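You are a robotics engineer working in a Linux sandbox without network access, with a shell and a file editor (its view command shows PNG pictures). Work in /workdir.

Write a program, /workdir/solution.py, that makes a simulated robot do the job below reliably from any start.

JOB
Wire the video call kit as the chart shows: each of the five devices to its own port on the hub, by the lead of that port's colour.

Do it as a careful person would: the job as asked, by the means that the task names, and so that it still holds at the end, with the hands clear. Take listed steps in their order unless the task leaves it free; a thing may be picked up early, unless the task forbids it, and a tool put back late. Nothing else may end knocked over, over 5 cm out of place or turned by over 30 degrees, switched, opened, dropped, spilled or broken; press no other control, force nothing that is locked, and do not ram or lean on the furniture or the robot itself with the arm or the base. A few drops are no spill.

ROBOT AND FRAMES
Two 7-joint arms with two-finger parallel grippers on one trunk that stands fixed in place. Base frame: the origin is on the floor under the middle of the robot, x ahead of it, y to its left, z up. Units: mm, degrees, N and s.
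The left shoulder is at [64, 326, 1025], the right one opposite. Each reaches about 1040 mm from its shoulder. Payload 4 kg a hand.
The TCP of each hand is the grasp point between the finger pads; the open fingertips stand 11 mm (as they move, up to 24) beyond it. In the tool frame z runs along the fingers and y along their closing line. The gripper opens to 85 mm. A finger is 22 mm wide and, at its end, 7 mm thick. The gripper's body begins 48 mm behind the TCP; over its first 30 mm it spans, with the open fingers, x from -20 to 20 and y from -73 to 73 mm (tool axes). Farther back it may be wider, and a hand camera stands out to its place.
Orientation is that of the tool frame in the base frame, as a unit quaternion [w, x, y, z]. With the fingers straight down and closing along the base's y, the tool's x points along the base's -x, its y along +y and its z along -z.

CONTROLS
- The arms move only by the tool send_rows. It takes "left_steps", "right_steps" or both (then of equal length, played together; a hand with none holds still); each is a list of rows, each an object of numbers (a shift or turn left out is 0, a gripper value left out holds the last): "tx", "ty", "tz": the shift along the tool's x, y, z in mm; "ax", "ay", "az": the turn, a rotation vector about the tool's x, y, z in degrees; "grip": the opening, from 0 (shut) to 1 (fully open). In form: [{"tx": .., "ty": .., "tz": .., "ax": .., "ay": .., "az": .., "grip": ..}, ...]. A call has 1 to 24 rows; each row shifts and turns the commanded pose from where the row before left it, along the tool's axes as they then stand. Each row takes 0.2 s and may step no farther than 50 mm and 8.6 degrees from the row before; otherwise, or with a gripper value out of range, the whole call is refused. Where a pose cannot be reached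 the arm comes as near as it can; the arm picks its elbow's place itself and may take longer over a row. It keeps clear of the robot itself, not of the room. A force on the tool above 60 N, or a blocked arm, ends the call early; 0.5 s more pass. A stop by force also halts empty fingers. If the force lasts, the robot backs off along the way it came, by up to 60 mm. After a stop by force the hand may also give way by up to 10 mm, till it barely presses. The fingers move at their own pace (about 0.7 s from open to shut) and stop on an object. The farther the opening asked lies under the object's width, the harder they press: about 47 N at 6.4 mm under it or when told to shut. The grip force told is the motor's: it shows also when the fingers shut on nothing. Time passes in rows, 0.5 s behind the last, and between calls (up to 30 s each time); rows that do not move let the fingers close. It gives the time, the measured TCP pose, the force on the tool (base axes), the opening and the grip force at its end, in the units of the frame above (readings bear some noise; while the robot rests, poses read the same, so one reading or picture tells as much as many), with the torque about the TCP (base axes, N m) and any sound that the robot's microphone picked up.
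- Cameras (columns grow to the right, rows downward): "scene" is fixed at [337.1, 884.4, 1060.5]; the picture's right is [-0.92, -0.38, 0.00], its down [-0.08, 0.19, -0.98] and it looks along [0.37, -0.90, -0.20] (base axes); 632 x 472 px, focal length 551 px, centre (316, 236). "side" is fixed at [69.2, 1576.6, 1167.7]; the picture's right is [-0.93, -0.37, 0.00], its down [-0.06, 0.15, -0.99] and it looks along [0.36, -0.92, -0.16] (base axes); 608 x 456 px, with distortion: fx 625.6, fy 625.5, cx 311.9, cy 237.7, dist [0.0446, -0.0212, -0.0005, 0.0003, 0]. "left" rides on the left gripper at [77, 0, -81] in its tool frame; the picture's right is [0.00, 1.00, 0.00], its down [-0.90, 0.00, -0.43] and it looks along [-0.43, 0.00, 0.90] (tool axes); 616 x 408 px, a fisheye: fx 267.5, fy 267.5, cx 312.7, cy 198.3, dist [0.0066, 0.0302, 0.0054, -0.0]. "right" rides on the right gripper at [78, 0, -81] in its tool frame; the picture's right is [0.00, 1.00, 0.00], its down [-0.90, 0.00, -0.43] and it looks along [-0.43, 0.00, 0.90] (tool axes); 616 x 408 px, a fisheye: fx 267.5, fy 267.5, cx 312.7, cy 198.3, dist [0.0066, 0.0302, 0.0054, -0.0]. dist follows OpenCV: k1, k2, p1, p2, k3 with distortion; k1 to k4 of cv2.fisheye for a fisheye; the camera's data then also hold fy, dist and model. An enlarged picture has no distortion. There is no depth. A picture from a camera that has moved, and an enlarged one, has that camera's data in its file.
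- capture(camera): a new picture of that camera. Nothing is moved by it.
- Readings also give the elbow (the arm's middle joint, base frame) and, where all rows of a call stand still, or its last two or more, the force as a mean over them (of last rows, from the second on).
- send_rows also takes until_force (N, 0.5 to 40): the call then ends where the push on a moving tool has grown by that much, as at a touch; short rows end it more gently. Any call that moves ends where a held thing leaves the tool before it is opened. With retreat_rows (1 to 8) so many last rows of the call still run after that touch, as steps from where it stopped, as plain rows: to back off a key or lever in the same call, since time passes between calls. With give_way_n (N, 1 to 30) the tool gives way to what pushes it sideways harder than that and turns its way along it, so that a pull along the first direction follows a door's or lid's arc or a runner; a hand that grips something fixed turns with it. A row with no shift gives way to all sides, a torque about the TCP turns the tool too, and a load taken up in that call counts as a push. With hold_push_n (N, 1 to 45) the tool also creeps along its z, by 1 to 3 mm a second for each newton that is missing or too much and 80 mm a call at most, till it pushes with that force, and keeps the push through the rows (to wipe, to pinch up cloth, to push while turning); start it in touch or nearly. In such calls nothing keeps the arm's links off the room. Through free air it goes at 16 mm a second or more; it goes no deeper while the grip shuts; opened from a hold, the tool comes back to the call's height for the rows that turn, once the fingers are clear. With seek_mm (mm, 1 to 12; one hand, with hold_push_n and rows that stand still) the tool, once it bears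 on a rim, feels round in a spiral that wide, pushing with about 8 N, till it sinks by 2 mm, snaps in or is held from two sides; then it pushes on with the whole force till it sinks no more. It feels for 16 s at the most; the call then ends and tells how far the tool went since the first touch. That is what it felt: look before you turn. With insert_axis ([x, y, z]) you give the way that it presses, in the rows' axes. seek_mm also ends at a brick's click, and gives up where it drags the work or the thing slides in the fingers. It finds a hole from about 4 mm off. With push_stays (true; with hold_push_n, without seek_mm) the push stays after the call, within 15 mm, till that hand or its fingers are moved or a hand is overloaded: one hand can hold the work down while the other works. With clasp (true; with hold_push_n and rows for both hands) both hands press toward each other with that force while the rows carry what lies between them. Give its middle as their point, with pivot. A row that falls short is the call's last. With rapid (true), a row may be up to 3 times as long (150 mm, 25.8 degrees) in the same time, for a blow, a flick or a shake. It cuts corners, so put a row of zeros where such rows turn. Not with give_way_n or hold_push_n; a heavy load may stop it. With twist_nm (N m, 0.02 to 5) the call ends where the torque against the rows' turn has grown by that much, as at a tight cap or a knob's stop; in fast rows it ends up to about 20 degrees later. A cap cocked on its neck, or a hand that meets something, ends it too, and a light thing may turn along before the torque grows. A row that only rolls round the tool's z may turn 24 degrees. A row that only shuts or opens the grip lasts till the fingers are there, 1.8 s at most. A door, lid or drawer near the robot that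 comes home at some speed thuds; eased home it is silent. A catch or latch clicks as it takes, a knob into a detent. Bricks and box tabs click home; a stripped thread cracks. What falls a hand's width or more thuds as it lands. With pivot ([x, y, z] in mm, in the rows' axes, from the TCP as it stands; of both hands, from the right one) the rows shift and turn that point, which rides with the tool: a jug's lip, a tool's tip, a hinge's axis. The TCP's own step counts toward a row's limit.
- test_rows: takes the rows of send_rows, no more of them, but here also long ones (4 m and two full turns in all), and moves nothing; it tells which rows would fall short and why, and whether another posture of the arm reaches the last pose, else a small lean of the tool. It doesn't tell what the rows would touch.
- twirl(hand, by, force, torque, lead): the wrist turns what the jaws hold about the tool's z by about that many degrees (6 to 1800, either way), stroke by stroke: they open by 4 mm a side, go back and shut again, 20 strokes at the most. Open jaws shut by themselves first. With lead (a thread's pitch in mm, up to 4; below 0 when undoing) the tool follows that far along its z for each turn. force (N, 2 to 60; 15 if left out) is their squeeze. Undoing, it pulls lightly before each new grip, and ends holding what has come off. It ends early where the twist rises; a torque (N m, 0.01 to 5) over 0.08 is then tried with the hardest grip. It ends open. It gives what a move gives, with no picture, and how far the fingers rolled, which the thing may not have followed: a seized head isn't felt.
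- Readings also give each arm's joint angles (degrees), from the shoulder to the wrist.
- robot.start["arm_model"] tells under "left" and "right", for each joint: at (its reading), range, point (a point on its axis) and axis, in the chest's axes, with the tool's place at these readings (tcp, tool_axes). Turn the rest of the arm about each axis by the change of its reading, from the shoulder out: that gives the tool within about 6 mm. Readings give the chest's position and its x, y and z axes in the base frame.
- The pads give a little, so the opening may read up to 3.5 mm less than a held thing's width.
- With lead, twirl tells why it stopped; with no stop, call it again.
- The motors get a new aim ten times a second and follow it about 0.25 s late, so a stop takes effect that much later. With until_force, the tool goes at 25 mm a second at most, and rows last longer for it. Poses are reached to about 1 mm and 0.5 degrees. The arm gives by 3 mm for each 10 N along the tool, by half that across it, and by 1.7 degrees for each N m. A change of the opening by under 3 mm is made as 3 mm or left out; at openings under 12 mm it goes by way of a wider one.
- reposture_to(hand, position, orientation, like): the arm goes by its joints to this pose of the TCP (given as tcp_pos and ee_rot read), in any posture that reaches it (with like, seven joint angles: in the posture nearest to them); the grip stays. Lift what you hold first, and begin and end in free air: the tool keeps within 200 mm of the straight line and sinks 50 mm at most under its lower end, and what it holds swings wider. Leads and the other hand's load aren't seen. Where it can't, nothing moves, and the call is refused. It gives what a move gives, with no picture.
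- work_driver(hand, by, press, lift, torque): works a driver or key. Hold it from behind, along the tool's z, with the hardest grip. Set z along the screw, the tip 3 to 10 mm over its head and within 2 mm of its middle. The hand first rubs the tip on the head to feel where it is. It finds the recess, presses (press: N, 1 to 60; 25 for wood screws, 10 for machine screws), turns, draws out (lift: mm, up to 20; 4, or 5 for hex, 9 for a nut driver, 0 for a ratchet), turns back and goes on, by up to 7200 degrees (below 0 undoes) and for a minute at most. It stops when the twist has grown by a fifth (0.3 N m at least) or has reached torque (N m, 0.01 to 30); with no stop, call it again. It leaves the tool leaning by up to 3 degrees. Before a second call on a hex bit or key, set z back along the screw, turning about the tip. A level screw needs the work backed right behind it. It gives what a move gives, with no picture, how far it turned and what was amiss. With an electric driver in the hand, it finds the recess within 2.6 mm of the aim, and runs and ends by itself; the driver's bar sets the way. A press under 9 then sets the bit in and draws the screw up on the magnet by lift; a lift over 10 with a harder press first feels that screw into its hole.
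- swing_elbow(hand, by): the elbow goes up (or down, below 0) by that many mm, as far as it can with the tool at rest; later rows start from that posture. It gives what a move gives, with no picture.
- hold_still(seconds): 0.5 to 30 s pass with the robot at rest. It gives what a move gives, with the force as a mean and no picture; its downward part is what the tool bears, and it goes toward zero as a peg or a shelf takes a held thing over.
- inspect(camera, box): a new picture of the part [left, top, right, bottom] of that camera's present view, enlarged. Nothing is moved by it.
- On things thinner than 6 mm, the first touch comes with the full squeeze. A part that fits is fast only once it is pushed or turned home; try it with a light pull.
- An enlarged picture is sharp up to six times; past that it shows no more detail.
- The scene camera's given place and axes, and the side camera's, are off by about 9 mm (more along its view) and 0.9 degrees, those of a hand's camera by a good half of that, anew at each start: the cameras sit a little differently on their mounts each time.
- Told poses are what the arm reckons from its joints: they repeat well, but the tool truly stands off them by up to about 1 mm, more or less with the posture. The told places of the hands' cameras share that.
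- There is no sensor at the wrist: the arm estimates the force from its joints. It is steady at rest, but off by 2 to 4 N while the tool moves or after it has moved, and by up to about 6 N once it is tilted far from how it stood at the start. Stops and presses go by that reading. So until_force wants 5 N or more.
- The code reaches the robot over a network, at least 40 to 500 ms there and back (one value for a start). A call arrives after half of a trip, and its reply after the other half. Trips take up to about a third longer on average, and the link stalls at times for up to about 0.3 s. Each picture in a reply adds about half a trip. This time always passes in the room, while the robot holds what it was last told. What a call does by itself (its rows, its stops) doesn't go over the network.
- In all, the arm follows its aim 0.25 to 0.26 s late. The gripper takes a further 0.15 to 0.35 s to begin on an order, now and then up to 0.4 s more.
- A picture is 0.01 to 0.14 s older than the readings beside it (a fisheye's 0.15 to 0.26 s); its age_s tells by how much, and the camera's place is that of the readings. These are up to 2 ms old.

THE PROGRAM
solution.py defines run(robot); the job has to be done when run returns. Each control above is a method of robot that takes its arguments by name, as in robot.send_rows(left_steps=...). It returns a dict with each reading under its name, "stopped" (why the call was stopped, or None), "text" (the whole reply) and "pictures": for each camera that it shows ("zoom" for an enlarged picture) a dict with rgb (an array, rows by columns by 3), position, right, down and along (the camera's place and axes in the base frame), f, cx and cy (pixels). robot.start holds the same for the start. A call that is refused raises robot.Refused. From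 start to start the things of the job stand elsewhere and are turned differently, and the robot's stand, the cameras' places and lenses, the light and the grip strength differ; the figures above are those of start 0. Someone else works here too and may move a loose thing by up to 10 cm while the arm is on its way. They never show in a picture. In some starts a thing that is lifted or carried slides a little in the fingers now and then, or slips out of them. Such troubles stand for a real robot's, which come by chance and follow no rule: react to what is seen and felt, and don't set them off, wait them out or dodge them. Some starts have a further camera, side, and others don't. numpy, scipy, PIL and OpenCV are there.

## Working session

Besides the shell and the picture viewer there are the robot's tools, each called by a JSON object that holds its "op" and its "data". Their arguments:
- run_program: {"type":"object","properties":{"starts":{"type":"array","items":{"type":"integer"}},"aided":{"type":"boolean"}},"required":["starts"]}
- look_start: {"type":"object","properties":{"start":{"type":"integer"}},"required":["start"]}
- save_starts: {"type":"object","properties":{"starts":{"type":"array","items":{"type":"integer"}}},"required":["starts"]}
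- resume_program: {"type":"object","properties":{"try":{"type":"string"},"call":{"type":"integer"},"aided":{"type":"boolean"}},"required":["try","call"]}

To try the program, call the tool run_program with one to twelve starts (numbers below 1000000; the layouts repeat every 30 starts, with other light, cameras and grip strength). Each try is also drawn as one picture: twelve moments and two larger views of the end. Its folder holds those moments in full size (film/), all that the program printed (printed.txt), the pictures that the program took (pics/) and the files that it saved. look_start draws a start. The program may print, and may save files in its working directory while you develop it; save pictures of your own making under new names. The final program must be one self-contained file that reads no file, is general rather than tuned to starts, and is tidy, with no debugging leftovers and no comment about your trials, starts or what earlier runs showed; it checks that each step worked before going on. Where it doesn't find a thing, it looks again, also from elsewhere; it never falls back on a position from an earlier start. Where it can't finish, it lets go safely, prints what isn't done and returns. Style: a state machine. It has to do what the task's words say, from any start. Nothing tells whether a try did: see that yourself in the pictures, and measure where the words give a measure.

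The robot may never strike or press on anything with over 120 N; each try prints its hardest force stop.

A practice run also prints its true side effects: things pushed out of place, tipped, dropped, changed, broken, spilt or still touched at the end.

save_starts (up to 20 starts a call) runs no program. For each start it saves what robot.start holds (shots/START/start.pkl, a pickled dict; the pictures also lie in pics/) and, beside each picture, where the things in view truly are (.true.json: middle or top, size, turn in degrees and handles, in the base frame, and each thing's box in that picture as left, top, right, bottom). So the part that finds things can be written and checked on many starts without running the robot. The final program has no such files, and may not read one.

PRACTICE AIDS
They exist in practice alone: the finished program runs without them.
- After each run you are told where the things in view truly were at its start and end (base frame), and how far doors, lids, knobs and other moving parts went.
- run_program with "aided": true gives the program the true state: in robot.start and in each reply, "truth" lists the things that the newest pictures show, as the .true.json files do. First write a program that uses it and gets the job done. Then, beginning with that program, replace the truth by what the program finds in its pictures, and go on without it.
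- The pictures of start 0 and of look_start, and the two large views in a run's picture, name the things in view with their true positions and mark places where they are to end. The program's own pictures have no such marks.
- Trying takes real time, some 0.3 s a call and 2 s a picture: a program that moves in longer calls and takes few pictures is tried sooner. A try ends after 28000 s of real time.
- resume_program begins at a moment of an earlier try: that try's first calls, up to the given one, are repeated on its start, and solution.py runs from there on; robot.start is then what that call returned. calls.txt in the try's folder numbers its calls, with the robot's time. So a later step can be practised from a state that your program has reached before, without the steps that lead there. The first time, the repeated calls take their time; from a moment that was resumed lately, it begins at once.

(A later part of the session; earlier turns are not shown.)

```bash
cd /workdir && cat src/p4_plan.py
```

```text
# ---------------------------------------------------------------- grips and clear spots

Grip = namedtuple("Grip", "position axes opening held cost")
BLOCKED = 30.0      # the cost from which on a grip is likely to catch another cord
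ARCH = 150.0        # how far a wired cord bows out beyond its plugs


def in_gripper(points, opening, margin):
    """Which of these points of the tool frame lie within the outline of the hand and its camera."""
    x, y, z = points.T
    depths = [-200, -100, -80, -64, -40, -17, 11, TIP]
    half = opening / 2
    thick = np.interp(z, depths, [45, 45, 38, 20, 20, 19, 14, 11])
    wide = np.interp(z, depths, [45, 50, 62, 62 + half / 3, half + 42, half + 30, half + 14, half + 7.5])
    hand = (np.abs(x) < thick + margin) & (np.abs(y) < wide + margin) & (z < TIP)
    return hand | ((x > 0) & (x < 102 + margin) & (np.abs(y) < 25 + margin) & (z < -56 + margin))


def lowest_tip(position, axes, opening):
    return (position + grid([-11, 11], [-1, 1], [TIP]) * [1, opening / 2 + 7.5, 1] @ axes.T)[:, 2].min()


def squared(held):
    """The held plug as the closing pads leave it: midway between them and in line with them."""
    nose = unit(held.axes[:, 0] * [1, 0, 1])
    swing = Rotation.from_rotvec(np.cross(held.axes[:, 0], nose)).as_matrix()
    return Plug(held.shape, held.position * [1, 0, 1], swing @ held.axes)


class Scene:
    """The kit and the loose plugs, with the pictures that show the cords."""

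    def __init__(self, kit, views, plugs):
        self.kit, self.views, self.plugs = kit, views, plugs

    def fronts(self, place):
        """Points on the kit's fronts, and on the plugs in them, near this place."""
        kit = self.kit
        ys = np.arange(kit.ports[0].place[1] - 75, kit.ports[-1].place[1] + 60, 8)
        feet = np.array([kit.spot(0, y) for y in ys if abs(y - place[1]) < 220]).reshape(-1, 3)
        points = [feet + height * Z for height in np.arange(6, KIT_HEIGHT, 6)] + [feet - 7 * kit.inward]
        return np.concatenate(points + [self.body(port.plug) for port in kit.ports
                                        if port.plug and np.linalg.norm(port.plug.position - place) > 10])

    @staticmethod
    def body(plug):
        size = [1, plug.shape.width, plug.shape.height]
        return plug.at(grid(np.arange(-20, 21, 5), [-0.5, 0.5], [-0.3, 0.5]) * size)

    def cords(self, plug):
        """Points on other leads near this plug: those that lie on the table, and raised ones."""
        views = [view for view in self.views if view.sees(plug.position)]
        colours = [colour for colour in COLOURS if colour != plug.colour]
        nose = plug.at(grid([BODY / 2 - 1, BODY / 2 + plug.shape.nose + 2], [-8, 8], [-6, 6]))

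        def on_leads(points):
            found = covered(views, points, [colour for colour in colours if colour != "white"])
            pale = np.flatnonzero(covered(views, points, ["white"])) if "white" in colours else []
            if len(pale):    # bare metal looks much like the white lead
                found[pale] |= ~np.any([v.within(v.silhouette(nose), points[pale]) for v in views], 0)
            return found

        level = self.kit.table + CORD / 2
        around = grid(np.arange(-30, 21, 2), np.arange(-40, 41, 2), [0]) @ turn(plug.yaw * Z).T
        low = around + [*plug.position[:2], level]
        high = np.concatenate([low + height * Z for height in range(6, 50, 6)])
        high = high[on_leads(high)]
        if len(high):
            eye = views[0].position
            high = high[~on_leads(eye + (high - eye) * ((level - eye[2]) / (high[:, 2:] - eye[2])))]
        return low[on_leads(low)], high

    def grips(self, plug):
        """The ways to take a plug or cord by its sides without striking anything, the best first."""
        shape = plug.shape
        solids = np.concatenate([self.fronts(plug.position)] + [
            self.body(other) for other in self.plugs if np.linalg.norm(other.position - plug.position) > 10])
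        solids = solids[np.linalg.norm(solids - plug.position, axis=1) < 190]
        low, high = self.cords(plug)
        floor = max(self.kit.table, plug.position[2] - shape.height / 2 - (6 if shape.kind == "cord" else 3))
        low = low[low[:, 2] > floor - 8]
        grips = []
        for cost, axes, back, opening in stances(plug):
            position = plug.at(-back * X) - TIP * axes[:, 2]
            position += axes[:, 2] * (floor - lowest_tip(position, axes, opening)) / axes[2, 2]
            if in_gripper((solids - position) @ axes, opening, 2.5).any():
                continue
            x, y, _ = np.abs((low - position) @ axes).T
            pinched = (x < 13) & (y < opening / 2 - 1) & (y > shape.width / 2 + 1)
            trodden = (x < 13) & (y < opening / 2 + 9)
            cost += 2 * pinched.sum() + (2 if shape.kind == "cord" else 0.15) * trodden.sum()
            raised = (high - position) @ axes
            raised = np.abs(raised[in_gripper(raised, opening, 1)])
            cost += 0.1 * len(raised) + 2 * (raised[:, 1] < opening / 2).sum()
            grips.append(Grip(position, axes, opening, squared(plug.held(position, axes)), cost))
        return sorted(grips, key=lambda grip: grip.cost)

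    def clutter(self, spot, colour):
        """The share of the table round this spot that isn't seen bare, this lead apart."""
        points = spot + grid(np.arange(-40, 41, 4), np.arange(-52, 53, 4), [0])
        seen = np.array([view.sees(points, 2) for view in self.views])
        bare = np.array([sum(view.sample(view.maps[name], points[None])[0] for name in ("table", colour))
                         for view in self.views]) > 0.5
        near = np.exp(-0.5 * (np.linalg.norm(points - spot, axis=1) / 30) ** 2)
        return 1 - float(np.average((bare & seen).sum(0) / np.maximum(seen.sum(0), 1), weights=near))

    def clear_spots(self, colour, ys, goal):
        """Spots along the middle of the free table with their costs, the best first."""
        spots = [(abs(y - goal) / 40 + abs(gap - 120) / 20, self.kit.spot(gap, y))
                 for gap, y in product((85, 105, 125, 145), ys)]
        return sorted(((cost + 100 * self.clutter(spot, colour), spot) for cost, spot in spots),
                      key=lambda entry: entry[0])

    def pinches(self, colour):
        """Pieces of this lead's cord that lie by themselves on the table."""
        kit = self.kit
        ys = np.arange(kit.ports[0].place[1] - 150, kit.ports[-1].place[1] + 200, 3)
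        points = kit.spot(0, 0, CORD / 2) + grid(np.arange(-215, -10, 3), ys, [0]) @ kit.axes.T
        tried, pieces = [], []
        for point in points[covered(self.views, points, [colour])]:
            if all(np.linalg.norm(point - other) > 18 for other in tried):
                tried.append(point)
                pieces.append(cord_at(self.views, colour, point))
        return [piece for piece in pieces if piece]

    def cover(self, colour, usable):
        """How likely this lead, once wired, leaves another with no plug free to be taken."""
        first, second = (port.place[1] for port in self.kit.pair(colour))
        arch = np.array([self.kit.spot(BODY + RELIEF + ARCH * np.sin(a),
                                       (first + second + np.cos(a) * (first - second)) / 2)
                         for a in np.linspace(0, np.pi, 40)])
        risk = 0.0
        for other in set(COLOURS) - {colour}:
            gaps = [np.linalg.norm(arch - plug.position, axis=1).min()
                    for plug in usable if plug.colour == other]
            risk += np.exp(-0.5 * (max(gaps) / 50) ** 2) if gaps else 0
        return risk


def stances(plug):
    """How the hand may stand to a plug or cord: cost, axes, how far back on it, and opening."""
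    if plug.shape.kind == "cord":
        for yaw, lean in product((0, 180), (0, 7, -7)):
            yield abs(lean) / 2, tool_axes(plug.yaw + yaw, 0, lean), 0, 16
        return
    square = plug.shape.kind != "round"
    roll = np.clip(np.degrees(np.arcsin(plug.axes[2, 1])), -20, 20) * square
    for tilt, lean, back, (spare, twist) in product((15, 8, 25, 33), (0, 7, -7, 14, -14), (2, 6, 10),
                                                    ((12, 0), (5, 0), (12, 15), (12, -15))):
        cost = ((tilt - 13) ** 2 / 35 + (back - 2) ** 2 / 12 + 3 * (spare < 12) + abs(twist) / 3
                + (lean / 7) ** 2 * (4 if square else 1))
        yield cost, tool_axes(plug.yaw + twist, tilt + plug.pitch, lean + roll), back, plug.shape.width + spare


# ---------------------------------------------------------------- routes
# A route is a list of legs, each a list of tool poses, from a grip on. The last leg ends in touch.

def placing(held, position, axes):
    """The tool's pose that puts the held thing at this pose."""
    tool = axes @ held.axes.T
    return position - tool @ held.position, tool


def before(kit, place, held, standoff):
    """The tool's pose that holds the plug straight before this place, so far off."""
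    if held.shape.kind == "round":
        side = unit(np.cross(-Z, held.axes[:, 0]))
        held = Plug(held.shape, held.position, np.array([held.axes[:, 0], side, np.cross(held.axes[:, 0], side)]).T)
    return placing(held, place - (standoff + BODY / 2 + held.shape.nose) * kit.inward, kit.axes)


def standoff(held):
    """From how far off the camera sees the port's frame clear of the held plug's body."""
    tilt = np.degrees(np.arcsin(held.axes[2, 0]))
    return max(32, 20 * np.tan(np.radians(min(tilt + 43, 77))) - held.shape.nose)


def lifted(grip):
    return grip.position - 90 * grip.axes[:, 2], grip.axes


def to_port(kit, port, landing, grip):
    """With a landing, the whole lead is lifted clear of the others and its free plug laid there."""
    position, axes = before(kit, port.place, grip.held, standoff(grip.held))
    arrival = [(position - 15 * kit.inward + 50 * Z, axes), (position, axes)]
    push = [before(kit, port.place, grip.held, -30)]
    if landing is None:
        return [[lifted(grip), *arrival], push]
    upright = kit.axes @ tool_axes(0, 70)
    touch = landing + (kit.cord(port.colour) + 50) * Z + 25 * kit.inward - upright @ grip.held.position
    top = touch + 60 * Z
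    onward = unit((arrival[0][0] - touch) * [1, 1, 0])
    return [[lifted(grip), (np.array([top[0], grip.position[1], top[2]]), upright)],
            [(top, upright), (touch, upright), (touch + 110 * (onward - Z), upright), *arrival], push]


def to_spot(spot, yaw, roll, grip):
    """Lay the plug on the table; rolled over far enough, it topples onto its broad side."""
    height = grip.held.shape.height / 2 + 8 * (roll != 0)
    position, axes = placing(grip.held, spot + height * Z, turn(yaw * Z) @ turn(roll * X))
    return [[lifted(grip), (position + 85 * Z, axes), (position + 20 * Z, axes)], [(position - 10 * Z, axes)]]


def by_cord(spot, ahead, length, grip):
    """Draw a plug to the spot by its cord, which is held so far from it; it lies that way ahead."""
    along = grip.axes @ grip.held.axes[:, 0]
    axes = turn(wrap(heading(ahead) - heading(along)) * Z) @ grip.axes
    position = spot - (length + 10) * ahead - axes @ grip.held.position
    height = min(length + 45, 110) * Z
    return [[(grip.position + height, grip.axes), (position + 60 * ahead + height, axes),
             (position + 25 * Z, axes)], [(position - 4 * Z, axes)]]


def first_reachable(arm, grips, route, wrists=None):
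    """The first of these grips that the arm can carry through, with the wrist's way; or None."""
    tried = set()
    for grip in grips:
        if grip.axes.tobytes() not in tried:
            tried.add(grip.axes.tobytes())
            poses = [(grip.position, grip.axes), *sum(route(grip), [])]
            for flipped in wrists or (arm.side < 0, arm.side > 0):
                if arm.can_follow(poses, flipped):
                    return grip, flipped
    return None


# ---------------------------------------------------------------- choosing the next move

Plan = namedtuple("Plan", "cost kind arm flipped plug grip route port")


def count_near(plug, others):
    return sum(other.colour == plug.colour and np.linalg.norm(other.position - plug.position) < 12
               for other in others)


class Planner:
    """Lists the moves that are possible: wiring a plug, or making one fit to be wired."""

    def __init__(self, scene, arms, barred=(), tried=()):
        self.scene, self.kit, self.arms, self.barred, self.tried = scene, scene.kit, arms, barred, tried
        self.grips = {plug: [] if count_near(plug, barred) else scene.grips(plug) for plug in scene.plugs}
        self.usable = [plug for plug, grips in self.grips.items() if grips and grips[0].cost < BLOCKED]

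    def plans(self, failures):
        found = []
        for colour in COLOURS:
            free = [port for port in self.kit.pair(colour) if not port.wired]
            lead = [plug for plug in self.scene.plugs if plug.colour == colour]
            if not free:
                continue
            plans = [plan for port in free for plan in self.wirings(lead, port)]
            free = [port for port in free if not port.plug]
            if free and (failures[colour, "wire"] > 1 or not any(plan.grip.cost < BLOCKED / 2 for plan in plans)):
                plans += self.moves(lead, free, failures[colour, "move"])
                if lead or len(free) == 2:
                    plans += self.pulls(lead, free)
                if len(free) == 1:
                    mate = self.kit.mate(free[0])
                    plans += self.replugs(mate, [(cost + 45, route) for cost, route in self.relays(mate)])
            urgency = 30 * self.scene.cover(colour, self.usable) if len(free) == 2 else -30
            for plan in plans:
                setbacks = failures[colour, plan.kind] + count_near(plan.plug, self.tried)
                found.append(plan._replace(cost=plan.cost + urgency + 8 * setbacks))
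        return sorted(found, key=lambda plan: plan.cost)

    def best(self, kind, plug, grips, routes, port=None):
        """For each arm, the plan by the first of these routes (cost, route) that it can follow."""
        for arm in self.arms:
            for cost, route in routes:
                way = first_reachable(arm, grips, route)
                if way:
                    strain = 6 * ramp(arm.spare_reach(*route(way[0])[-1][-1]), 150, 30)
                    yield Plan(cost + way[0].cost + strain, kind, arm, way[1], plug, way[0], route, port)
                    break

    def serves(self, spot, port):
        """Whether one arm reaches both this spot and the port."""
        return any(arm.spare_reach(port.place, tool_axes(0, 25)) > 40
                   and arm.spare_reach(spot + TIP * Z, tool_axes(0, 0)) > 70 for arm in self.arms)

    def relays(self, port):
        """Routes to this port that first lay the lead's other plug on a clear spot, with their costs."""
        mate = self.kit.mate(port)
        here, there = port.place[1], mate.place[1]
        ys = here + np.sign(there - here) * np.arange(60, self.kit.cord(port.colour) - 100, 25)
        return [(cost + 10, partial(to_port, self.kit, port, spot))
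                for cost, spot in self.scene.clear_spots(port.colour, ys, there) if self.serves(spot, mate)][:12]

    def replugs(self, port, routes):
        """Ways to draw the plug out of this port and put it in again."""
        grips = [] if count_near(port.plug, self.barred) else self.scene.grips(port.plug)
        return self.best("replug", port.plug, grips, routes, port)

    def wirings(self, lead, port):
        direct = partial(to_port, self.kit, port, None)
        if port.plug:
            yield from self.replugs(port, [(-30, direct)])
            return
        anchored = self.kit.mate(port).plug is not None
        relays = [] if anchored else self.relays(port)
        for plug in lead:
            if plug.shape.kind != "on side":
                routes = [(0, direct)] if anchored else [
                    (self.grips[other][0].cost, direct) for other in lead if self.can_stay(other, plug, port)]
                yield from self.best("wire", plug, self.grips[plug], routes + relays, port)

    def can_stay(self, other, plug, port):
        """Whether the other plug can lie where it is meanwhile, and the cord ends without a loop."""
        kit, mate = self.kit, self.kit.mate(port)
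        on_left = (plug.position - other.position) @ plug.axes[:, 1] > 0
        return (other is not plug and other in self.usable and on_left == (port.place[1] > mate.place[1])
                and np.linalg.norm(other.position - port.place) < kit.cord(port.colour) - 90
                and np.linalg.norm((other.position - port.place + 50 * kit.inward)[:2]) > 60
                and any(first_reachable(arm, self.grips[other], partial(to_port, kit, mate, None))
                        for arm in self.arms))

    def better_spots(self, free, y):
        """Clear spots about y for a loose plug of this lead, toward its ports and within its cord."""
        kit, colour = self.kit, free[0].colour
        goal = np.mean([port.place[1] for port in free])
        spots = self.scene.clear_spots(colour, y + np.arange(-200, 201, 25), goal)
        if len(free) == 1:
            spots = [(cost + 15 * (not self.serves(spot, free[0])), spot) for cost, spot in spots
                     if np.linalg.norm(spot - kit.mate(free[0]).place) < kit.cord(colour) - 80]
        return sorted(spots, key=lambda entry: entry[0])

    def layings(self, plug, held, free, attempt):
        """Routes that lay this plug on a clear spot, broad side down, with their costs."""
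        rolls = [0] if held.shape.kind != "on side" else [52, -52] if attempt % 2 else [-52, 52]
        routes = []
        for (cost, spot), yaw, roll in product(self.better_spots(free, plug.position[1])[:8],
                                               range(-90, 91, 30), rolls):
            position, axes = placing(held, spot + 8 * Z, turn(yaw * Z) @ turn(roll * X))
            if not in_gripper((self.scene.fronts(spot) - position) @ axes, 35, 10).any():
                cost += abs(wrap(yaw - plug.yaw)) / 15 + 10 * (roll != rolls[0])
                routes.append((cost, partial(to_spot, spot, yaw, roll)))
        return sorted(routes, key=lambda entry: entry[0])[:20]

    def moves(self, lead, free, attempt):
        for plug in lead:
            if plug in self.usable:
                grips = self.grips[plug][:30]
                routes = self.layings(plug, grips[0].held, free, attempt)
                yield from self.best("move", plug, grips, [(cost + 25, route) for cost, route in routes])

    def pulls(self, lead, free):
        """Ways to draw a plug that can't be taken, or wasn't found, into the open by its cord."""
        kit, colour = self.kit, free[0].colour
        anchor = kit.mate(free[0]).place if len(free) == 1 else None
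        pieces = []
        for piece in self.scene.pinches(colour):
            way = min((plug.position - piece.position for plug in lead), key=np.linalg.norm,
                      default=100 * piece.axes[:, 0])
            if np.linalg.norm(way) > 40 and not count_near(piece, [*self.barred, *self.tried]):
                pieces.append((np.linalg.norm(way), piece, np.sign(way @ piece.axes[:, 0])))
        count = 0
        for length, piece, sense in sorted(pieces, key=lambda entry: entry[0]):
            piece = piece.nudged(np.array([0, 0, 0, 0, 0, 180 * (sense < 0)]))
            grips = [grip for grip in self.scene.grips(piece) if grip.cost < BLOCKED / 2]
            if not grips:
                continue
            routes = []
            for cost, spot in self.better_spots(free, piece.position[1])[:8]:
                side = piece.axes[1, 0] if anchor is None else spot[1] - anchor[1]
                ahead = np.sign(side) * kit.axes[:, 1]
                routes.append((cost + 25 + length / 15, partial(by_cord, spot, ahead, length)))
            yield from self.best("pull", piece, grips, routes)
            count += 1
            if count == 3:
                return
```

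```bash
cd /workdir && cat src/p2_kit.py src/p3_vision.py
```

```text
# ---------------------------------------------------------------- finding the ports

Sighting = namedtuple("Sighting", "arm colour middle view corners")
CORNERS = np.array([[0, 1, 1], [0, -1, 1], [0, -1, -1], [0, 1, -1]]) * [0, *FRAME / 2]
PAD_CORNER = np.array([11.0, 1.7, 7.6])   # in the tool frame, y from the open pad's face


def upright_patch(middle, half_width, half_height, pitch):
    """Points of an upright plane across the robot's view, as rows and columns of a picture."""
    rows, columns = (np.arange(-int(h / pitch), int(h / pitch) + 1) * pitch
                     for h in (half_height, half_width))
    return middle - rows[:, None, None] * Z - columns[None, :, None] * Y


def name_colour(rgb):
    red, green, blue = rgb / max(rgb.max(), 1)
    if min(red, green, blue) > 0.62:
        return "white"
    if min(red, green) > 0.62:
        return "yellow"
    return COLOURS[int(np.argmax(rgb))]


def frame_corners(view, middle):
    """The corners of the frame near this point, from lines through its edges; None if ragged."""
    pitch = 0.15
    light = view.sample(view.rgb, upright_patch(middle, *(FRAME / 2 + 5), pitch)).max(2) ** 2.2
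    light = cv2.GaussianBlur(light, (0, 0), 1.5)
    lines = []
    for axis, sign in product((0, 1), (-1, 1)):
        image = light.T if axis else light
        along, across = ((np.arange(n) - (n - 1) / 2) * pitch for n in image.shape)
        rows = np.abs(along) < FRAME[1 - axis] / 2 - 4
        band = np.abs(across - sign * FRAME[axis] / 2) < 3
        slope = -sign * np.gradient(image, axis=1)[rows][:, band]
        weight = np.maximum(slope - 0.4 * slope.max(1, keepdims=True), 1e-9)
        edge = weight @ across[band] / weight.sum(1)
        good = np.abs(edge - np.median(edge)) < 0.45
        if good.mean() < 0.7:
            return None
        lines.append(np.polyfit(along[rows][good], edge[good], 1))
    corners = []
    for (a, b), (c, d) in ((lines[i], lines[j]) for i, j in ((0, 2), (1, 2), (1, 3), (0, 3))):
        right = (a * d + b) / (1 - a * c)
        corners.append(middle - right * Y - (c * right + d) * Z)
    return np.array(corners)


def find_frames(arm, told, middle):
    """Port frames near the upright plane through this point: bright rings on a dark housing."""
    pitch = 0.5
    view = told.corrected(arm.mount_error)
    points = upright_patch(middle, 280, 80, pitch)
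    image = view.sample(view.rgb, points)
    offset = np.abs(upright_patch(np.zeros(3), *(FRAME / 2 + 3), pitch)[..., 1:])
    inside = (offset < FRAME / 2).all(-1)
    ring = inside & (offset > [9.5, 7]).any(-1)
    template = np.where(ring, 1, np.where(inside & (offset > 2.5).any(-1), 0.5, 0))
    light = np.sqrt(image.max(2).astype(np.float32))
    score = cv2.matchTemplate(light, template.astype(np.float32), cv2.TM_CCOEFF_NORMED)
    peaks = (score > 0.66) & (score == cv2.dilate(score, np.ones((41, 41))))
    height, width = template.shape
    found = []
    for row, column in np.argwhere(peaks):
        centre = points[row + height // 2, column + width // 2]
        corners = frame_corners(view, centre)
        if corners is None or not view.sees(corners, 4).all():
            continue
        size = np.ptp(corners[:, 1:], axis=0) / FRAME
        if np.abs(size - 1).max() < 0.2 and abs(size[0] - size[1]) < 0.12:
            colour = name_colour(np.median(image[row:row + height, column:column + width][ring], 0))
            place = view.position + (corners.mean(0) - view.position) / size.mean()
            found.append(Sighting(arm, colour, place, told, view.project(corners)))
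    return found


def find_pads(arm, pose, opening, told):
    """The inner front corners of the open fingers' light side faces, as (tool point, pixel)."""
    pitch = 0.1
    position, axes = pose
    view = told.corrected(arm.mount_error)
    steps = np.arange(-5, 5, pitch)
    marks = []
    for sign in (-1, 1):
        corner = PAD_CORNER * [1, sign, 1] + sign * opening / 2 * Y

        def profile(start, along, across):
            points = start + steps[:, None, None] * along + across[None]
            values = view.sample(view.rgb, position + points @ axes.T).mean(1).astype(np.float32)
            return np.gradient(cv2.GaussianBlur(values ** 2.2, (1, 0), 0, sigmaY=2) ** (1 / 2.2), axis=0)

        def peak(slope):
            best = steps[np.argmax(slope * np.exp(-0.5 * (steps / 3) ** 2))]
            weight = np.maximum(slope * (np.abs(steps - best) < 1.2), 0) ** 2
            return weight @ steps / (weight.sum() + 1e-9)

        inner = peak(profile(corner, sign * Y, np.outer(np.arange(-24, -6, 0.5), Z)).mean(1))
        found = corner + sign * inner * Y
        front = peak(np.linalg.norm(profile(found, Z, np.outer(sign * np.arange(1.2, 4, 0.1), Y)), axis=1))
        marks.append((corner, view.project(position + axes @ (found + front * Z))))
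        log("pad", arm.name[0], "%.2f %.2f" % (inner, front))  #DEV
    return [(arm, told, position + axes @ corner, pixel) for corner, pixel in marks]


def find_hole(view, port):
    """The middle of the port's dark opening, on the plane of its face; None if it doesn't show."""
    pitch, width = 0.1, SHAPES[port.colour].nose_width
    points = upright_patch(port.place, width / 2 + 5, 9, pitch)
    light = cv2.GaussianBlur(view.sample(view.rgb, points).max(2).astype(np.float32), (0, 0), 1.5)
    offset = np.abs(points - port.place)
    core = (offset[..., 1] < 2.5) & (offset[..., 2] < 2.5)
    dark, bright = np.percentile(light[core], 10), np.percentile(light[offset[..., 1] < 4], 75)
    _, labels, boxes, middles = cv2.connectedComponentsWithStats(
        (light < 0.6 * dark + 0.4 * bright).astype(np.uint8))
    for label in set(labels[core]) - {0}:
        left, top, across, high, _ = boxes[label]
        enclosed = min(left, top) > 0 and left + across < light.shape[1] and top + high < light.shape[0]
        if enclosed and abs(across * pitch - width) < 2 and high * pitch > 2.5:
            return points[0, 0] - pitch * (middles[label][0] * Y + middles[label][1] * Z)
    return None


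class Port:
    def __init__(self, colour, place):
        self.colour, self.place = colour, place
        self.plug, self.wired = None, False    # the plug seen in it, and whether that snapped home


class Kit:
    """The row of ports. Fitting it to what was seen also finds the cameras' mounting errors."""

    def __init__(self, arms, sightings, pads=()):
        firsts, pictures = [], {}
        for seen in sightings:
            alike = [first.colour == seen.colour and abs(first.middle[1] - seen.middle[1]) < 45
                     for first in firsts]
            if not any(alike):
                firsts.append(seen)
            pictures.setdefault((seen.arm, seen.view), []).append(([*alike, True].index(True), seen.corners))

        def row(values):
            axes = turn(values[12] * Z)
            return axes, values[13] * X + values[14] * Z + np.outer(values[15:], axes[:, 1])

        def misfit(values):
            errors = dict(zip(arms, values[:12].reshape(2, 6)))
            axes, places = row(values)
            parts = [values[:12] / np.tile([5, 5, 5, 0.6, 0.6, 0.6], 2), values[12:13] / 5]
            for (arm, told), frames in pictures.items():
                numbers, pixels = zip(*frames)
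                corners = places[list(numbers), None] + CORNERS @ axes.T
                scale = np.linalg.norm(corners - told.position, axis=2, keepdims=True) / told.focal
                gaps = (told.corrected(errors[arm]).project(corners) - pixels) * scale
                common = gaps.mean((0, 1))
                parts += [common / 0.5, (gaps - common).ravel() / 0.4]
            for arm, told, point, pixel in pads:
                scale = np.linalg.norm(point - told.position) / told.focal
                parts.append((told.corrected(errors[arm]).project(point) - pixel) * scale / 0.15)
            return np.concatenate(parts)

        middles = np.array([first.middle for first in firsts])
        guess = np.r_[arms[0].mount_error, arms[1].mount_error, 0, np.median(middles, 0)[::2], middles[:, 1]]
        fit = least_squares(misfit, guess, loss="soft_l1", f_scale=1.5, max_nfev=40)
        for arm, error in zip(arms, fit.x[:12].reshape(2, 6)):
            arm.mount_error = error
        self.axes, places = row(fit.x)
        self.ports = sorted((Port(first.colour, place) for first, place in zip(firsts, places)),
                            key=lambda port: port.place[1])
        self.inward = self.axes[:, 0]
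        self.table = fit.x[14] - PORT_HEIGHT
        log("kit", len(sightings), np.round(fit.x[:15], 2).tolist(), "rms %.2f" % np.std(fit.fun[13:]), [(p.colour[0], round(p.place[1], 1)) for p in self.ports])  #DEV

    @property
    def complete(self):
        return all(len(self.pair(colour)) == 2 for colour in COLOURS)

    def pair(self, colour):
        return [port for port in self.ports if port.colour == colour]

    def mate(self, port):
        return next(other for other in self.pair(port.colour) if other is not port)

    def cord(self, colour):
        """About how long this lead's cord is."""
        first, second = self.pair(colour)
        return second.place[1] - first.place[1] + SLACK

    def spot(self, gap, y, height=0.0):
        """The point so far in front of the faces and so high over the table."""
        first = self.ports[0].place
        return np.array([*(first + (y - first[1]) * self.axes[:, 1] - gap * self.inward)[:2], self.table + height])

    def gap(self, points):
        return (self.ports[0].place - points) @ self.inward

    def seat(self, port):
        """A plug that is home in this port."""
        return Plug(SHAPES[port.colour], port.place - BODY / 2 * self.inward, self.axes)


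# ---------------------------------------------------------------- seeing the leads

# Each lead's log(red / green) and log(blue / green), less those of the table top.
HUES = {"red": (0.70, 0.24), "green": (-0.94, -0.18), "blue": (-0.67, 0.86),
        "yellow": (-0.03, -0.92), "white": (-0.19, 0.28)}
GREY = np.array([-0.2, 0.33])


def ramp(values, low, high):
    return np.clip((values - low) / (high - low), 0, 1)


def paint(view, bare):
    """Give the view a map for each lead colour, and one of the table, from the table's colour."""
    shade = np.log(cv2.GaussianBlur(view.rgb.astype(np.float32), (0, 0), 0.9) + 10) - bare
    hue, light = shade[..., ::2] - shade[..., 1:2], shade.mean(2)
    view.maps = {"table": ramp(np.linalg.norm(hue, axis=2), 0.2, 0.12)}
    for colour, (u, v) in HUES.items():
        length = np.hypot(u, v)
        along = hue @ np.float32([u, v]) / length
        off = np.abs(hue @ np.float32([-v, u])) / length
        if colour == "white":
            share = (ramp(along, 0.06, 0.27) * ramp(along, 0.62, 0.5) * ramp(off, 0.18, 0.1)
                     * ramp(light, -0.45, -0.1))
        else:
            share = (ramp(along, max(GREY @ (u, v) / length, 0.08), 0.75 * length)
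                     * ramp(off - 0.15 * along, 0.16, 0.06))
        view.maps[colour] = share.astype(np.float32)
    return view


def table_colour(view, points):
    """The table top's log colour at these of its points; None if too few of them show it."""
    points = points[view.sees(points, 2)]
    if len(points) < 40:
        return None
    shade = np.log(view.sample(view.rgb, points[None])[0].astype(np.float32) + 10)
    middle = np.median(shade, 0)
    alike = np.ptp(shade - middle, axis=1) < 0.12
    return np.median(shade[alike], 0) if alike.mean() > 0.55 else None


def covered(views, points, colours=COLOURS):
    """Which of the points lie on a lead of these colours in every view that sees them."""
    seen = np.array([view.sees(points) for view in views])
    found = np.zeros(len(points), bool)
    for colour in colours:
        on = np.array([view.sample(view.maps[colour], points[None])[0] > 0.45 for view in views])
        found |= (on | ~seen).all(0)
    return found & seen.any(0)


def lying(colour):
    """The shapes in which this lead's plug may lie: as it should, or on its narrow side."""
    shape = SHAPES[colour]
    on_side = shape._replace(kind="on side", width=shape.height, height=shape.width)
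    return [shape] if shape.kind == "round" else [shape, on_side]


@lru_cache(None)
def hulls(shape):
    """Points on the body and on the strain relief, in the plug's frame."""
    edge = 0.8 if shape.kind == "round" else 1.8
    ring = np.array([[0, np.cos(a), np.sin(a)] for a in np.arange(0.01, 2 * np.pi, np.pi / 12)])
    normals = np.concatenate([ring * np.cos(a) + X * np.sin(a) for a in (-1.3, -0.7, -0.1, 0.1, 0.7, 1.3)])
    core = np.sign(normals)
    if shape.kind == "round":
        core[:, 1:] = unit(normals[:, 1:])
    body = core * (np.array([BODY, shape.width, shape.height]) / 2 - edge) + edge * normals
    relief = np.concatenate([3.95 * ring - BODY / 2 * X, 2.85 * ring - (BODY / 2 + RELIEF) * X])
    return body, relief


class Plug:
    """A plug's pose, and how well the pictures bear it out (0 to 1)."""

    def __init__(self, shape, position, axes, score=0.0):
        self.shape, self.colour = shape, shape.colour
        self.position, self.axes, self.score = position, axes, score

    def at(self, points):
        return self.position + np.asarray(points, float) @ self.axes.T

    @property
    def tip(self):
        return self.at((BODY / 2 + self.shape.nose) * X)

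    @property
    def nose(self):
        """The corners of the nose, whose bare metal can look like the white or the blue lead."""
        half = self.shape.nose_width / 2
        across = ([-2.5, 2.5], [-half, half]) if self.shape.kind == "on side" else ([-half, half], [-2.5, 2.5])
        return self.at(grid([BODY / 2, BODY / 2 + self.shape.nose], *across))

    @property
    def yaw(self):
        return heading(self.axes[:, 0])

    @property
    def pitch(self):
        return np.degrees(np.arcsin(self.axes[2, 0]))

    def nudged(self, step):
        return Plug(self.shape, self.at(step[:3]), self.axes @ turn(step[3:]))

    def carried(self, position, axes):
        """This plug, given in a tool's frame, in the base frame."""
        return Plug(self.shape, position + axes @ self.position, axes @ self.axes, self.score)

    def held(self, position, axes):
        """This plug in the frame of a tool at this pose."""
        return self.carried(-axes.T @ position, axes.T)

    def outline(self, view):
        """Points of the plug's frame along its outline in the view, and the outward normals."""
        scale = view.focal / ((self.position - view.position) @ view.axes[:, 2])
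        parts = []
        for hull in hulls(self.shape):
            pixels = view.project(self.at(hull)).astype(np.float32)
            order = cv2.convexHull(pixels, returnPoints=False)[:, 0]
            order = np.r_[order, order[0]]
            edges = np.diff(pixels[order], axis=0)
            length = np.r_[0, np.cumsum(np.linalg.norm(edges, axis=1))]
            where = np.arange(0, length[-1], scale)
            points = np.stack([np.interp(where, length, c) for c in hull[order].T], 1)
            normals = unit(edges[np.searchsorted(length, where, "right") - 1][:, ::-1] * [1, -1])
            parts.append((points, normals, pixels[order]))
        (body, body_normals, body_hull), (relief, relief_normals, relief_hull) = parts
        cord = view.silhouette(self.at(grid([-BODY / 2, -BODY / 2 - 2 * RELIEF], [-0.1, 0.1], [0])))

        def clear(points, *silhouettes):
            return ~np.any([view.within(s, self.at(points), 0.8 * scale)
                            for s in (*silhouettes, *view.blind)], 0)

        metal = [view.silhouette(self.nose)] if self.colour in ("white", "blue") else []
        keep_body = clear(body, relief_hull, cord, *metal)
        keep_relief = clear(relief, body_hull) & (relief[:, 0] > 0.5 - BODY / 2 - RELIEF)
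        return (np.r_[body[keep_body], relief[keep_relief]],
                np.r_[body_normals[keep_body], relief_normals[keep_relief]], scale)

    def edges(self, view, reach):
        """For each outline point: how far out the picture's edge lies, and how strong it is."""
        points, normals, scale = self.outline(view)
        inside = view.sees(self.at(points), 3)
        points, normals = points[inside], normals[inside]
        if not len(points):
            return points, normals, np.zeros(0), np.zeros(0)
        width = max(3, int(6 / scale))
        steps = np.arange(-int(reach * 4) - width, int(reach * 4) + width + 1) / 4
        pixels = view.project(self.at(points))[:, None] + scale * steps[:, None] * normals[:, None]
        profile = cv2.remap(view.maps[self.colour], (pixels - 0.5).astype(np.float32), None,
                            cv2.INTER_LINEAR, borderMode=cv2.BORDER_REPLICATE)
        drop = np.maximum(profile[:, :-2 * width] - profile[:, 2 * width:], 1e-6)
        steps = steps[width:-width]
        best = steps[np.argmax(drop * np.exp(-0.5 * (steps / reach) ** 2), 1)]
        weight = drop * (np.abs(steps - best[:, None]) <= width / 2)
        weight = np.maximum(weight - 0.5 * weight.max(1, keepdims=True), 0)
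        return points, normals / scale, weight @ steps / weight.sum(1), drop.max(1)

    def fit(self, views, spread, reaches=(5, 4, 3, 2, 1.5), pivot=(0, 0, 0)):
        """The pose that matches the outline best, given this pose as a prior.

        The spread is that of the pivot's place and of the turns about it, in the plug's axes.
        """
        def drift(other):
            return np.r_[(other.at(pivot) - self.at(pivot)) @ self.axes, turn_between(self.axes, other.axes)] / spread

        plug = self
        for reach in reaches:
            near = [plug.nudged(step) for step in np.eye(6) * 0.1]
            rows, gaps = [np.array([drift(other) - drift(plug) for other in near]).T * 10], [-drift(plug)]
            for view in views:
                points, normals, gap, strength = plug.edges(view, reach)
                pixels = view.project(plug.at(points))
                slopes = np.stack([((view.project(other.at(points)) - pixels) * normals).sum(1)
                                   for other in near], 1) * 10
                weight = ramp(strength, 0.15, 0.6) / np.hypot(1, 2.5 * gap / reach) / (0.4 * reach + 0.4)
                rows.append(slopes * weight[:, None])
                gaps.append(gap * weight)
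            plug = plug.nudged(np.linalg.lstsq(np.concatenate(rows), np.concatenate(gaps), rcond=None)[0])
        plug.scores = [plug.match(view) for view in views]
        plug.score = float(np.mean(plug.scores))
        return plug

    def tail(self, views):
        """How much more of its colour lies behind the body than ahead of it."""
        points = grid(np.arange(19, 31), [-1, 0, 1], [0])
        shares = [view.sample(view.maps[self.colour], self.at([-points, points])).mean(1) for view in views]
        return float(np.mean(shares, 0) @ [1, -1])

    def match(self, view):
        _, _, gap, strength = self.edges(view, 1.5)
        return float(np.mean(ramp(strength, 0.2, 0.5) * ramp(np.abs(gap), 1.3, 0.6))) if len(gap) > 12 else 0.0


class Chart:
    """A view laid flat on a level plane, a millimetre to the pixel; rows run along x."""

    def __init__(self, view, low, high, height):
        self.view, self.low, self.height = view, np.floor(low), height
        axes = [np.arange(a, b) for a, b in zip(self.low, high)]
        self.points = grid(*axes, [height]).reshape(len(axes[0]), -1, 3)

    def share(self, name):
        return self.view.sample(self.view.maps[name], self.points)


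def plug_guesses(view, shape, place):
    """Level poses for a plug that lies about this place, the likeliest first."""
    half = shape.width / 2
    inner = np.r_[grid(np.arange(-13, 14, 3.2), [2 - half, 0, half - 2], [0]), grid(np.arange(-17, -34, -1.5), [0], [0])]
    outer = np.r_[grid(np.arange(-22, 14, 3.2), [-half - 4, half + 4], [0]), grid([20, 22, 24, 26], [-3, 0, 3], [0]),
                  grid([-22, -25], [-6, 6], [0])]
    poses = [Plug(shape, place + turn(yaw * Z)[:, 0] * slide, turn(yaw * Z))
             for yaw in range(0, 360, 10) for slide in (-8, -4, 0, 4, 8)]
    values = view.sample(view.maps[shape.colour], np.array([pose.at(np.r_[inner, outer]) for pose in poses]))
    merit = values[:, :len(inner)].mean(1) - values[:, len(inner):].mean(1)
    best = poses[np.argmax(merit)]
    opposite = np.array([pose.axes[:, 0] @ best.axes[:, 0] < 0 for pose in poses])
    return best, poses[np.argmax(np.where(opposite, merit, -9))]


def likelihood(plug):
    return plug.score - 0.08 * (plug.shape.kind == "on side")


def find_plugs(views, colour, low, high, table, hidden=()):
    """Loose plugs of this colour on the table between two corners, apart from the hidden ones."""
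    height = table + SHAPES[colour].height / 2
    disc = cv2.getStructuringElement(cv2.MORPH_ELLIPSE, (9, 9))
    plugs = []
    for view in views:
        chart = Chart(view, low, high, height)
        share = view.maps[colour].copy()
        for plug in hidden:
            hull = cv2.convexHull(view.project(plug.at(1.2 * hulls(plug.shape)[0])).astype(np.int32))
            cv2.fillConvexPoly(share, hull, 0)
        thick = cv2.erode((view.sample(share, chart.points) > 0.5).astype(np.uint8), disc, borderValue=0)
        count, _, sizes, middles = cv2.connectedComponentsWithStats(thick)
        for size, (column, row) in zip(sizes[1:, cv2.CC_STAT_AREA], middles[1:]):
            place = chart.points[int(row), int(column)]
            if size < 12 or any(np.linalg.norm(place - p.position) < 12 for p in plugs):
                continue
            seeing = [v for v in views if v.sees(place, 25)]
            if not seeing:
                continue
            fits = []
            for shape in lying(colour):
                if not any(fit.score > 0.85 for fit in fits):
                    both = [guess.fit(seeing, (10, 10, 2.5, 8, 6, 20))
                            for guess in plug_guesses(view, shape, place)]
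                    fits.append(max(both, key=lambda p: p.score + 0.5 * p.tail(seeing)))
            plugs += [fit for fit in fits if fit.score > 0.5]
    best = []
    for plug in sorted(plugs, key=likelihood, reverse=True):
        if all(np.linalg.norm(plug.position - other.position) > 13 for other in best):
            best.append(plug)
    return best


def plug_in(kit, port, views):
    """The plug that these views show in this port, home or not; None if there is none."""
    seat, fits = kit.seat(port), []
    for view, out in product(views, (0, 7)):
        view = view.placed(view.position, view.axes)
        view.blind = [view.silhouette(port.place + CORNERS @ kit.axes.T)]
        fits.append(seat.nudged(-out * np.eye(6)[0]).fit([view], (3, 1.5, 0.5, 0.3, 0.2, 0.3), (3, 2, 1.5)))
    best = max(fits, key=lambda plug: plug.score)
    return best if best.score > 0.45 else None


def cord_at(views, colour, place, heights=(0,)):
    """The single straight piece of this cord about here, at these heights over the place, as a Plug."""
    points = grid(np.arange(-14, 15), np.arange(-14, 15), heights)
    points = place + points[np.linalg.norm(points[:, :2], axis=1) < 14]
    points = points[covered(views, points, [colour])]
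    if len(points) < 45:
        return None
    _, spread, directions = np.linalg.svd((points - points.mean(0))[:, :2] / np.sqrt(len(points)), False)
    if spread[0] < 6 or spread[1] > 2:
        return None
    return Plug(Shape(colour, "cord", CORD, CORD, 0, 0), points.mean(0), turn(heading(directions[0]) * Z))


def cord_over(views, colour, place):
    """The piece of this cord nearest to a place on the table, though it may be raised off it."""
    points = place + grid(np.arange(-24, 25, 2), np.arange(-24, 25, 2), np.arange(0, 46, 2))
    points = points[covered(views, points, [colour])]
    if not len(points):
        return None
    nearest = points[np.argmin(np.linalg.norm((points - place) * [1, 1, 0.4], axis=1))]
    piece = cord_at(views, colour, nearest, np.arange(-16, 27, 2))
    if piece and piece.position[2] < place[2] + 4:
        return cord_at(views, colour, np.array([*piece.position[:2], place[2]])) or piece
    return piece
```

```bash
cd /workdir && cat build.py edit.py mv.py lg dl src/dev.py; cat devlib.py; ls runs; nproc
```

```text
import sys,re
args=sys.argv[1:]
final='--final' in args; args=[a for a in args if a!='--final']
out='solution.py'
if '-o' in args: i=args.index('-o'); out=args[i+1]; args=args[:i]+args[i+2:]
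import glob
parts=sorted(glob.glob('/workdir/src/p*.py'))
t=''.join(open(p).read() for p in parts)
if final:
    t=''.join(l for l in t.splitlines(True) if '#DEV' not in l)
    t=t.replace('except self.robot.Refused as refusal:','except self.robot.Refused:')
else:
    t+=''.join(open('/workdir/src/'+a+'.py').read() for a in ['dev']+args)
open('/workdir/'+out,'w').write(t); compile(t,out,'exec'); print(out,len(t.splitlines()),'lines')
def sub(f,*pairs):
    p='/workdir/src/'+f+'.py'; t=open(p).read()
    for a,b in zip(pairs[::2],pairs[1::2]):
        assert t.count(a)==1,(t.count(a),a)
        t=t.replace(a,b)
    open(p,'w').write(t)
def between(f,a,b,new):
    p='/workdir/src/'+f+'.py'; t=open(p).read(); i=t.index(a); j=t.index(b,i) if b else len(t)
    open(p,'w').write(t[:i]+new+t[j:])
import sys,re
def moves(run):
    out=[];cur=None;lastk=None
    for l in open(f'/workdir/runs/{run}/log.txt'):
        w=l.replace('np.float64','').split()
        if len(w)<2: continue
        t,k=int(w[0]),w[1]
        if k=='.' and cur is not None:
            for snd in('pop','thud'):
                if snd in l: cur.append(snd.upper())
        if k in('.','pic'): continue
        pass
        if k=='kit': kit=' '.join(w[2:20])
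        if k=='plan' and lastk!='plan':
            s=' '.join(w[2:]); s=re.sub(r'array|\.(?=[\],) ])|flat |round |cost.*|[(),]','',s); s=re.sub(r'\[ ','[',s); s=re.sub(r'\[+','[',s); s=re.sub(r'\]+',']',s).replace('[] ','').replace('-> None','').replace('grip ','g')
            cur=[str(t),s]; out.append(cur)
        elif cur is not None:
            if k=='close':
                m=re.search(r'\[\s*(\S+)\s+(\S+)\s+(\S+?)\s*\] yaw (\S+) pitch (\S+)',l); cur.append('c(z%.0f p%.0f%s)'%(float(m[3])-740,float(m[5]),' side' if 'on side' in l else ''))
            elif k=='cord': cur.append('cord'+(w[-1].strip(']') or w[-2]))
            elif k=='barred': cur.append('BARRED'+w[2][:4])
            elif k=='width': cur.append('w'+w[2])
            elif k=='gauge': cur.append('g%.0f'%float(w[4])) if abs(float(w[4]))>3 else 0
            elif k=='ENTER': cur.append('e%.0f'%float(w[5])); base=cur[-1]
            elif k=='PRESS': cur[-1]=base+'/%.0f@%.0f'%(float(w[5]),-float(re.findall(r'\[\s*(\S+)',l)[-1]))
            elif k=='SEAT': cur.append('SEAT' if w[3]!='None' else 'NOSEAT')
            elif k in('LOST','STOPPED','SEAT','lay','UNWIRED','SHORT'): cur.append(k)
        lastk=k
    return kit,out
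for run in [a for a in sys.argv[1:] if a[0]!='-']:
    kit,out=moves(run); print('#####',run,end=' ')
    for o in out:
        s=' '.join(o); s=re.sub(r' c\(z([3-9]|1[01]) p-?[0-5]\)| g[0-9]\.[0-9](?= )|wire ','',s); s=re.sub(' +',' ',s)
        if '-a' not in sys.argv and re.fullmatch(r'\d+ [lr] [a-z]+ \[[^]]*\] -> -?\d+( \[[^]]*\])?( g[0-9.]+)?( c\([^)]*\))? w[0-9.]+( g-?\d)? e-?\d+/\S+ SEAT',s): w=s.split(); print(w[0]+w[2][0],end=' ')
        else: print('\n ',s,end=' | ')
    print()
#!/bin/bash
# compact log: lg run [from-time] [to-time]
awk -v a=${2:-0} -v b=${3:-999999} '$1>=a && $1<=b' runs/$1/log.txt | grep -vE '^ *[0-9]+ +(\.|pic|== (CHOOSE|AIM|INSERT|RELEASE|GRASP|LOOK|CARRY)|plug|wide)' | awk '{k=$2; if(k=="plan"&&last=="plan")next; last=k; print}' | sed 's/np.float64//g; s/  */ /g' | cut -c1-${W:-170}
#!/bin/bash
# detailed log: dl run from to
awk -v a=$2 -v b=$3 '$1>=a && $1<=b' runs/$1/log.txt | grep -vE '^ *[0-9]+ +(pic|plug|wide|plan)' | sed -E "s/np.float64//g; s/  */ /g; s/ t [0-9.]+ J/ J/; s/\{'until_force': ([0-9]+)\}/u\1/; s/ hand out of reach, approached as far as the arm can//; s/\(1 is at the shoulder\)//; s/stopped in row ([0-9]+) \([a-z]* hand\): the force on the tool changed by/STOP\1/; s/\.[0-9]([] ])/\1/g; s/\.([] ])/\1/g; s/\[ /[/g; s/ \]/]/g; s/ err \[-?[01] -?[01] -?[01]\] [01]//" | cut -c1-${W:-150}
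import time as _time, pickle as _pickle
np.set_printoptions(precision=1, suppress=True, linewidth=220)
_T0 = _time.time(); _DATA = []; _TAG = ['']; _N = [0]
def log(*a):
    with open('log.txt', 'a') as f: print('%5.0f' % (_time.time() - _T0), *a, file=f)
def log_arm(tag, arm):
    _N[0] += 1
    p, R = arm.pose
    log('  .', tag, arm.name[0], p, 'err', p - arm.aim[0], '%.1f' % np.linalg.norm(turn_between(R, arm.aim[1])), 'F', arm.force, 'w', arm.opening, 't', arm.readings['time'], 'J', arm.joints.round().astype(int), arm.readings['stopped'] or '', [l for l in arm.readings['text'].splitlines() if l.startswith('heard')] or '')
def keep(arm, reply):
    pic = {k: v for k, v in reply['pictures']['zoom'].items() if k != 'rgb'}
    d = dict(hand=arm.name, pic=pic, tag=_TAG[0], truth=reply.get('truth'), pose=arm.pose, error=arm.mount_error.copy(), opening=arm.opening, n=len(_DATA))
    log('  pic', len(_DATA), _TAG[0], arm.name[0])
    _DATA.append(0)
    dump('pic', d)
def dump(kind, d):
    with open('data.pkl', 'ab') as f: _pickle.dump((kind, d), f)
def tag(t): _TAG[0] = t
import pickle, numpy as np, cv2, importlib, sys, subprocess, os
from PIL import Image, ImageDraw
from montage import montage
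np.set_printoptions(precision=1,suppress=True,linewidth=220)
def load(run):
    out=[]
    with open(f'/workdir/runs/{run}/data.pkl','rb') as f:
        while True:
            try: out.append(pickle.load(f))
            except EOFError: break
    import glob
    files=sorted(glob.glob(f'/workdir/runs/{run}/pics/*zoom*.png'),key=lambda f:int(os.path.basename(f).split('_')[0]))
    for d,f in zip([d for k,d in out if k=='pic'],files):
        d['file']=f
        if 'rgb' not in d['pic']: d['pic']=Lazy(d['pic'],f)
    return out
class Lazy(dict):
    def __init__(s,d,f): super().__init__(d); s.f=f
    def __missing__(s,k):
        if k!='rgb': raise KeyError(k)
        return np.array(Image.open(s.f).convert('RGB'))
    def get(s,k,d=None): return s[k] if k=='rgb' else super().get(k,d)
def lib():
    import glob,types
    t=''.join(open(p).read() for p in sorted(glob.glob('/workdir/src/p*.py')))
    t+='\ndef log(*a): pass\ndef log_arm(*a): pass\ndef keep(*a): pass\ndef dump(*a): pass\ndef tag(*a): pass\n'
    open('/workdir/tmp/offl.py','w').write(t); sys.path.insert(0,'/workdir/tmp'); import offl; return offl
def pics(D,tag=None): return [d for k,d in D if k=='pic' and (tag is None or d['tag'].startswith(tag))]
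def draw(S,view,plugs,half=None,size=300):
    im=Image.fromarray(view.rgb); 
    if half:
        c=view.project(plugs[0].position); sc=view.focal/((plugs[0].position-view.position)@view.axes[:,2]); r=half*sc
        box=(c[0]-r,c[1]-r,c[0]+r,c[1]+r); im=im.transform((size,size),Image.EXTENT,box,Image.BILINEAR); f=lambda p:(p-c+r)*size/2/r
    else: f=lambda p:p
    dr=ImageDraw.Draw(im)
    for p in plugs:
        for q in f(view.project(p.at(p.outline(view)[0]))): dr.point(q.tolist(),fill='cyan' if p.colour in('red','yellow') else 'magenta')
        q=f(view.project(p.tip)); dr.ellipse([q[0]-2,q[1]-2,q[0]+2,q[1]+2],outline='cyan')
    return im
def painted(S,d,bare=None):
    v=S.View(d['pic']).corrected(d['error'])
    b=S.table_colour(v,S.grid(np.arange(490,690,7),np.arange(-500,700,7),[740]))
    return S.paint(v,b if b is not None else bare)
def pictimes(run):
    out={}
    for l in open(f'/workdir/runs/{run}/log.txt'):
        w=l.split()
        if len(w)>2 and w[1]=='pic': out[int(w[2])]=int(w[0])
    return out
def pics_at(run,times,D=None):
    D=D or load(run); T=pictimes(run); P=[d for d in pics(D) if 'file' in d]
    return [min(P,key=lambda d:abs(T[d['n']]-t)) for t in times]
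def walk(S,run):
    """yield (kind, data, last picture, painted view maker, time)"""
    D=load(run); T=pictimes(run); bare={}; last=None
    for k,d in D:
        if k=='pic':
            last=d
            if d['tag']=='SURVEY' and d['hand'] not in bare:
                v=S.View(d['pic']).corrected(d['error']); b=S.table_colour(v,S.grid(np.arange(490,690,7),np.arange(-500,700,7),[740]))
                if b is not None: bare[d['hand']]=b
        yield k,d,last,(lambda p=last: S.paint(S.View(p['pic']).corrected(p['error']),bare[p['hand']])),(T[last['n']] if last else 0)
def replay(S,run):
    """yield (time, Scene, arms) for each survey of a run"""
    st=pickle.load(open('/workdir/shots/0/start.pkl','rb')); arms=[S.Arm(None,n,st) for n in ('left','right')]
    kit=object.__new__(S.Kit); V=[]
    for k,d,last,view,t in walk(S,run):
        if k=='kit':
            kit.ports=[S.Port(c,p) for c,p in d['ports']]; kit.axes=d['axes']; kit.inward=kit.axes[:,0]; kit.table=kit.ports[0].place[2]-41.8
        if k=='pic' and d['tag']=='SURVEY': V.append(view)
        if k=='scene':
            for p,w in zip(kit.ports,d["wired"]): p.wired=w; p.plug=kit.seat(p) if w else None
            P=[S.Plug(S.SHAPES[c] if isinstance(c,str) else S.Shape(*c),p,a,s) for c,p,a,s in d['plugs']]
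            yield t,(lambda V=V,P=P: S.Scene(kit,[v() for v in V],P)),arms
            V=[]
def showplan(p): return ' '.join(map(str,(p.kind,p.arm.name[0],p.plug.colour,p.plug.shape.kind,p.plug.position[:2].round(),'->',p.port and round(p.port.place[1]),[np.round(a[:2]) if np.ndim(a) else round(a) for a in p.route.args if isinstance(a,(np.ndarray,int,float))],'grip %.1f cost %.1f'%(p.grip.cost,p.cost)))).replace('array','')
003_start0
004_start0
005_start0
006_start0
006_start6
007_start0
008_start0
009_start0
010_start1
011_start0
011_start1
011_start2
011_start3
012_start127
012_start158
012_start189
012_start220
012_start251
012_start282
012_start313
012_start34
012_start65
012_start96
013_start0
014_start0
015_start220
015_start251
015_start65
015_start96
016_start330
016_start332
016_start334
016_start335
016_start336
016_start337
016_start338
016_start339
016_start340
016_start341
016_start342
016_start343
017_start335
017_start336
017_start341
017_start343
018_start332
018_start335
018_start336
018_start342
019_start374
019_start375
019_start376
019_start377
019_start378
019_start379
019_start380
019_start381
019_start382
019_start383
019_start384
019_start385
020_start0
021_start0
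022_start385
023_start386
023_start387
023_start388
023_start389
023_start392
023_start394
023_start395
023_start397
023_start398
023_start399
023_start401
023_start402
2
```

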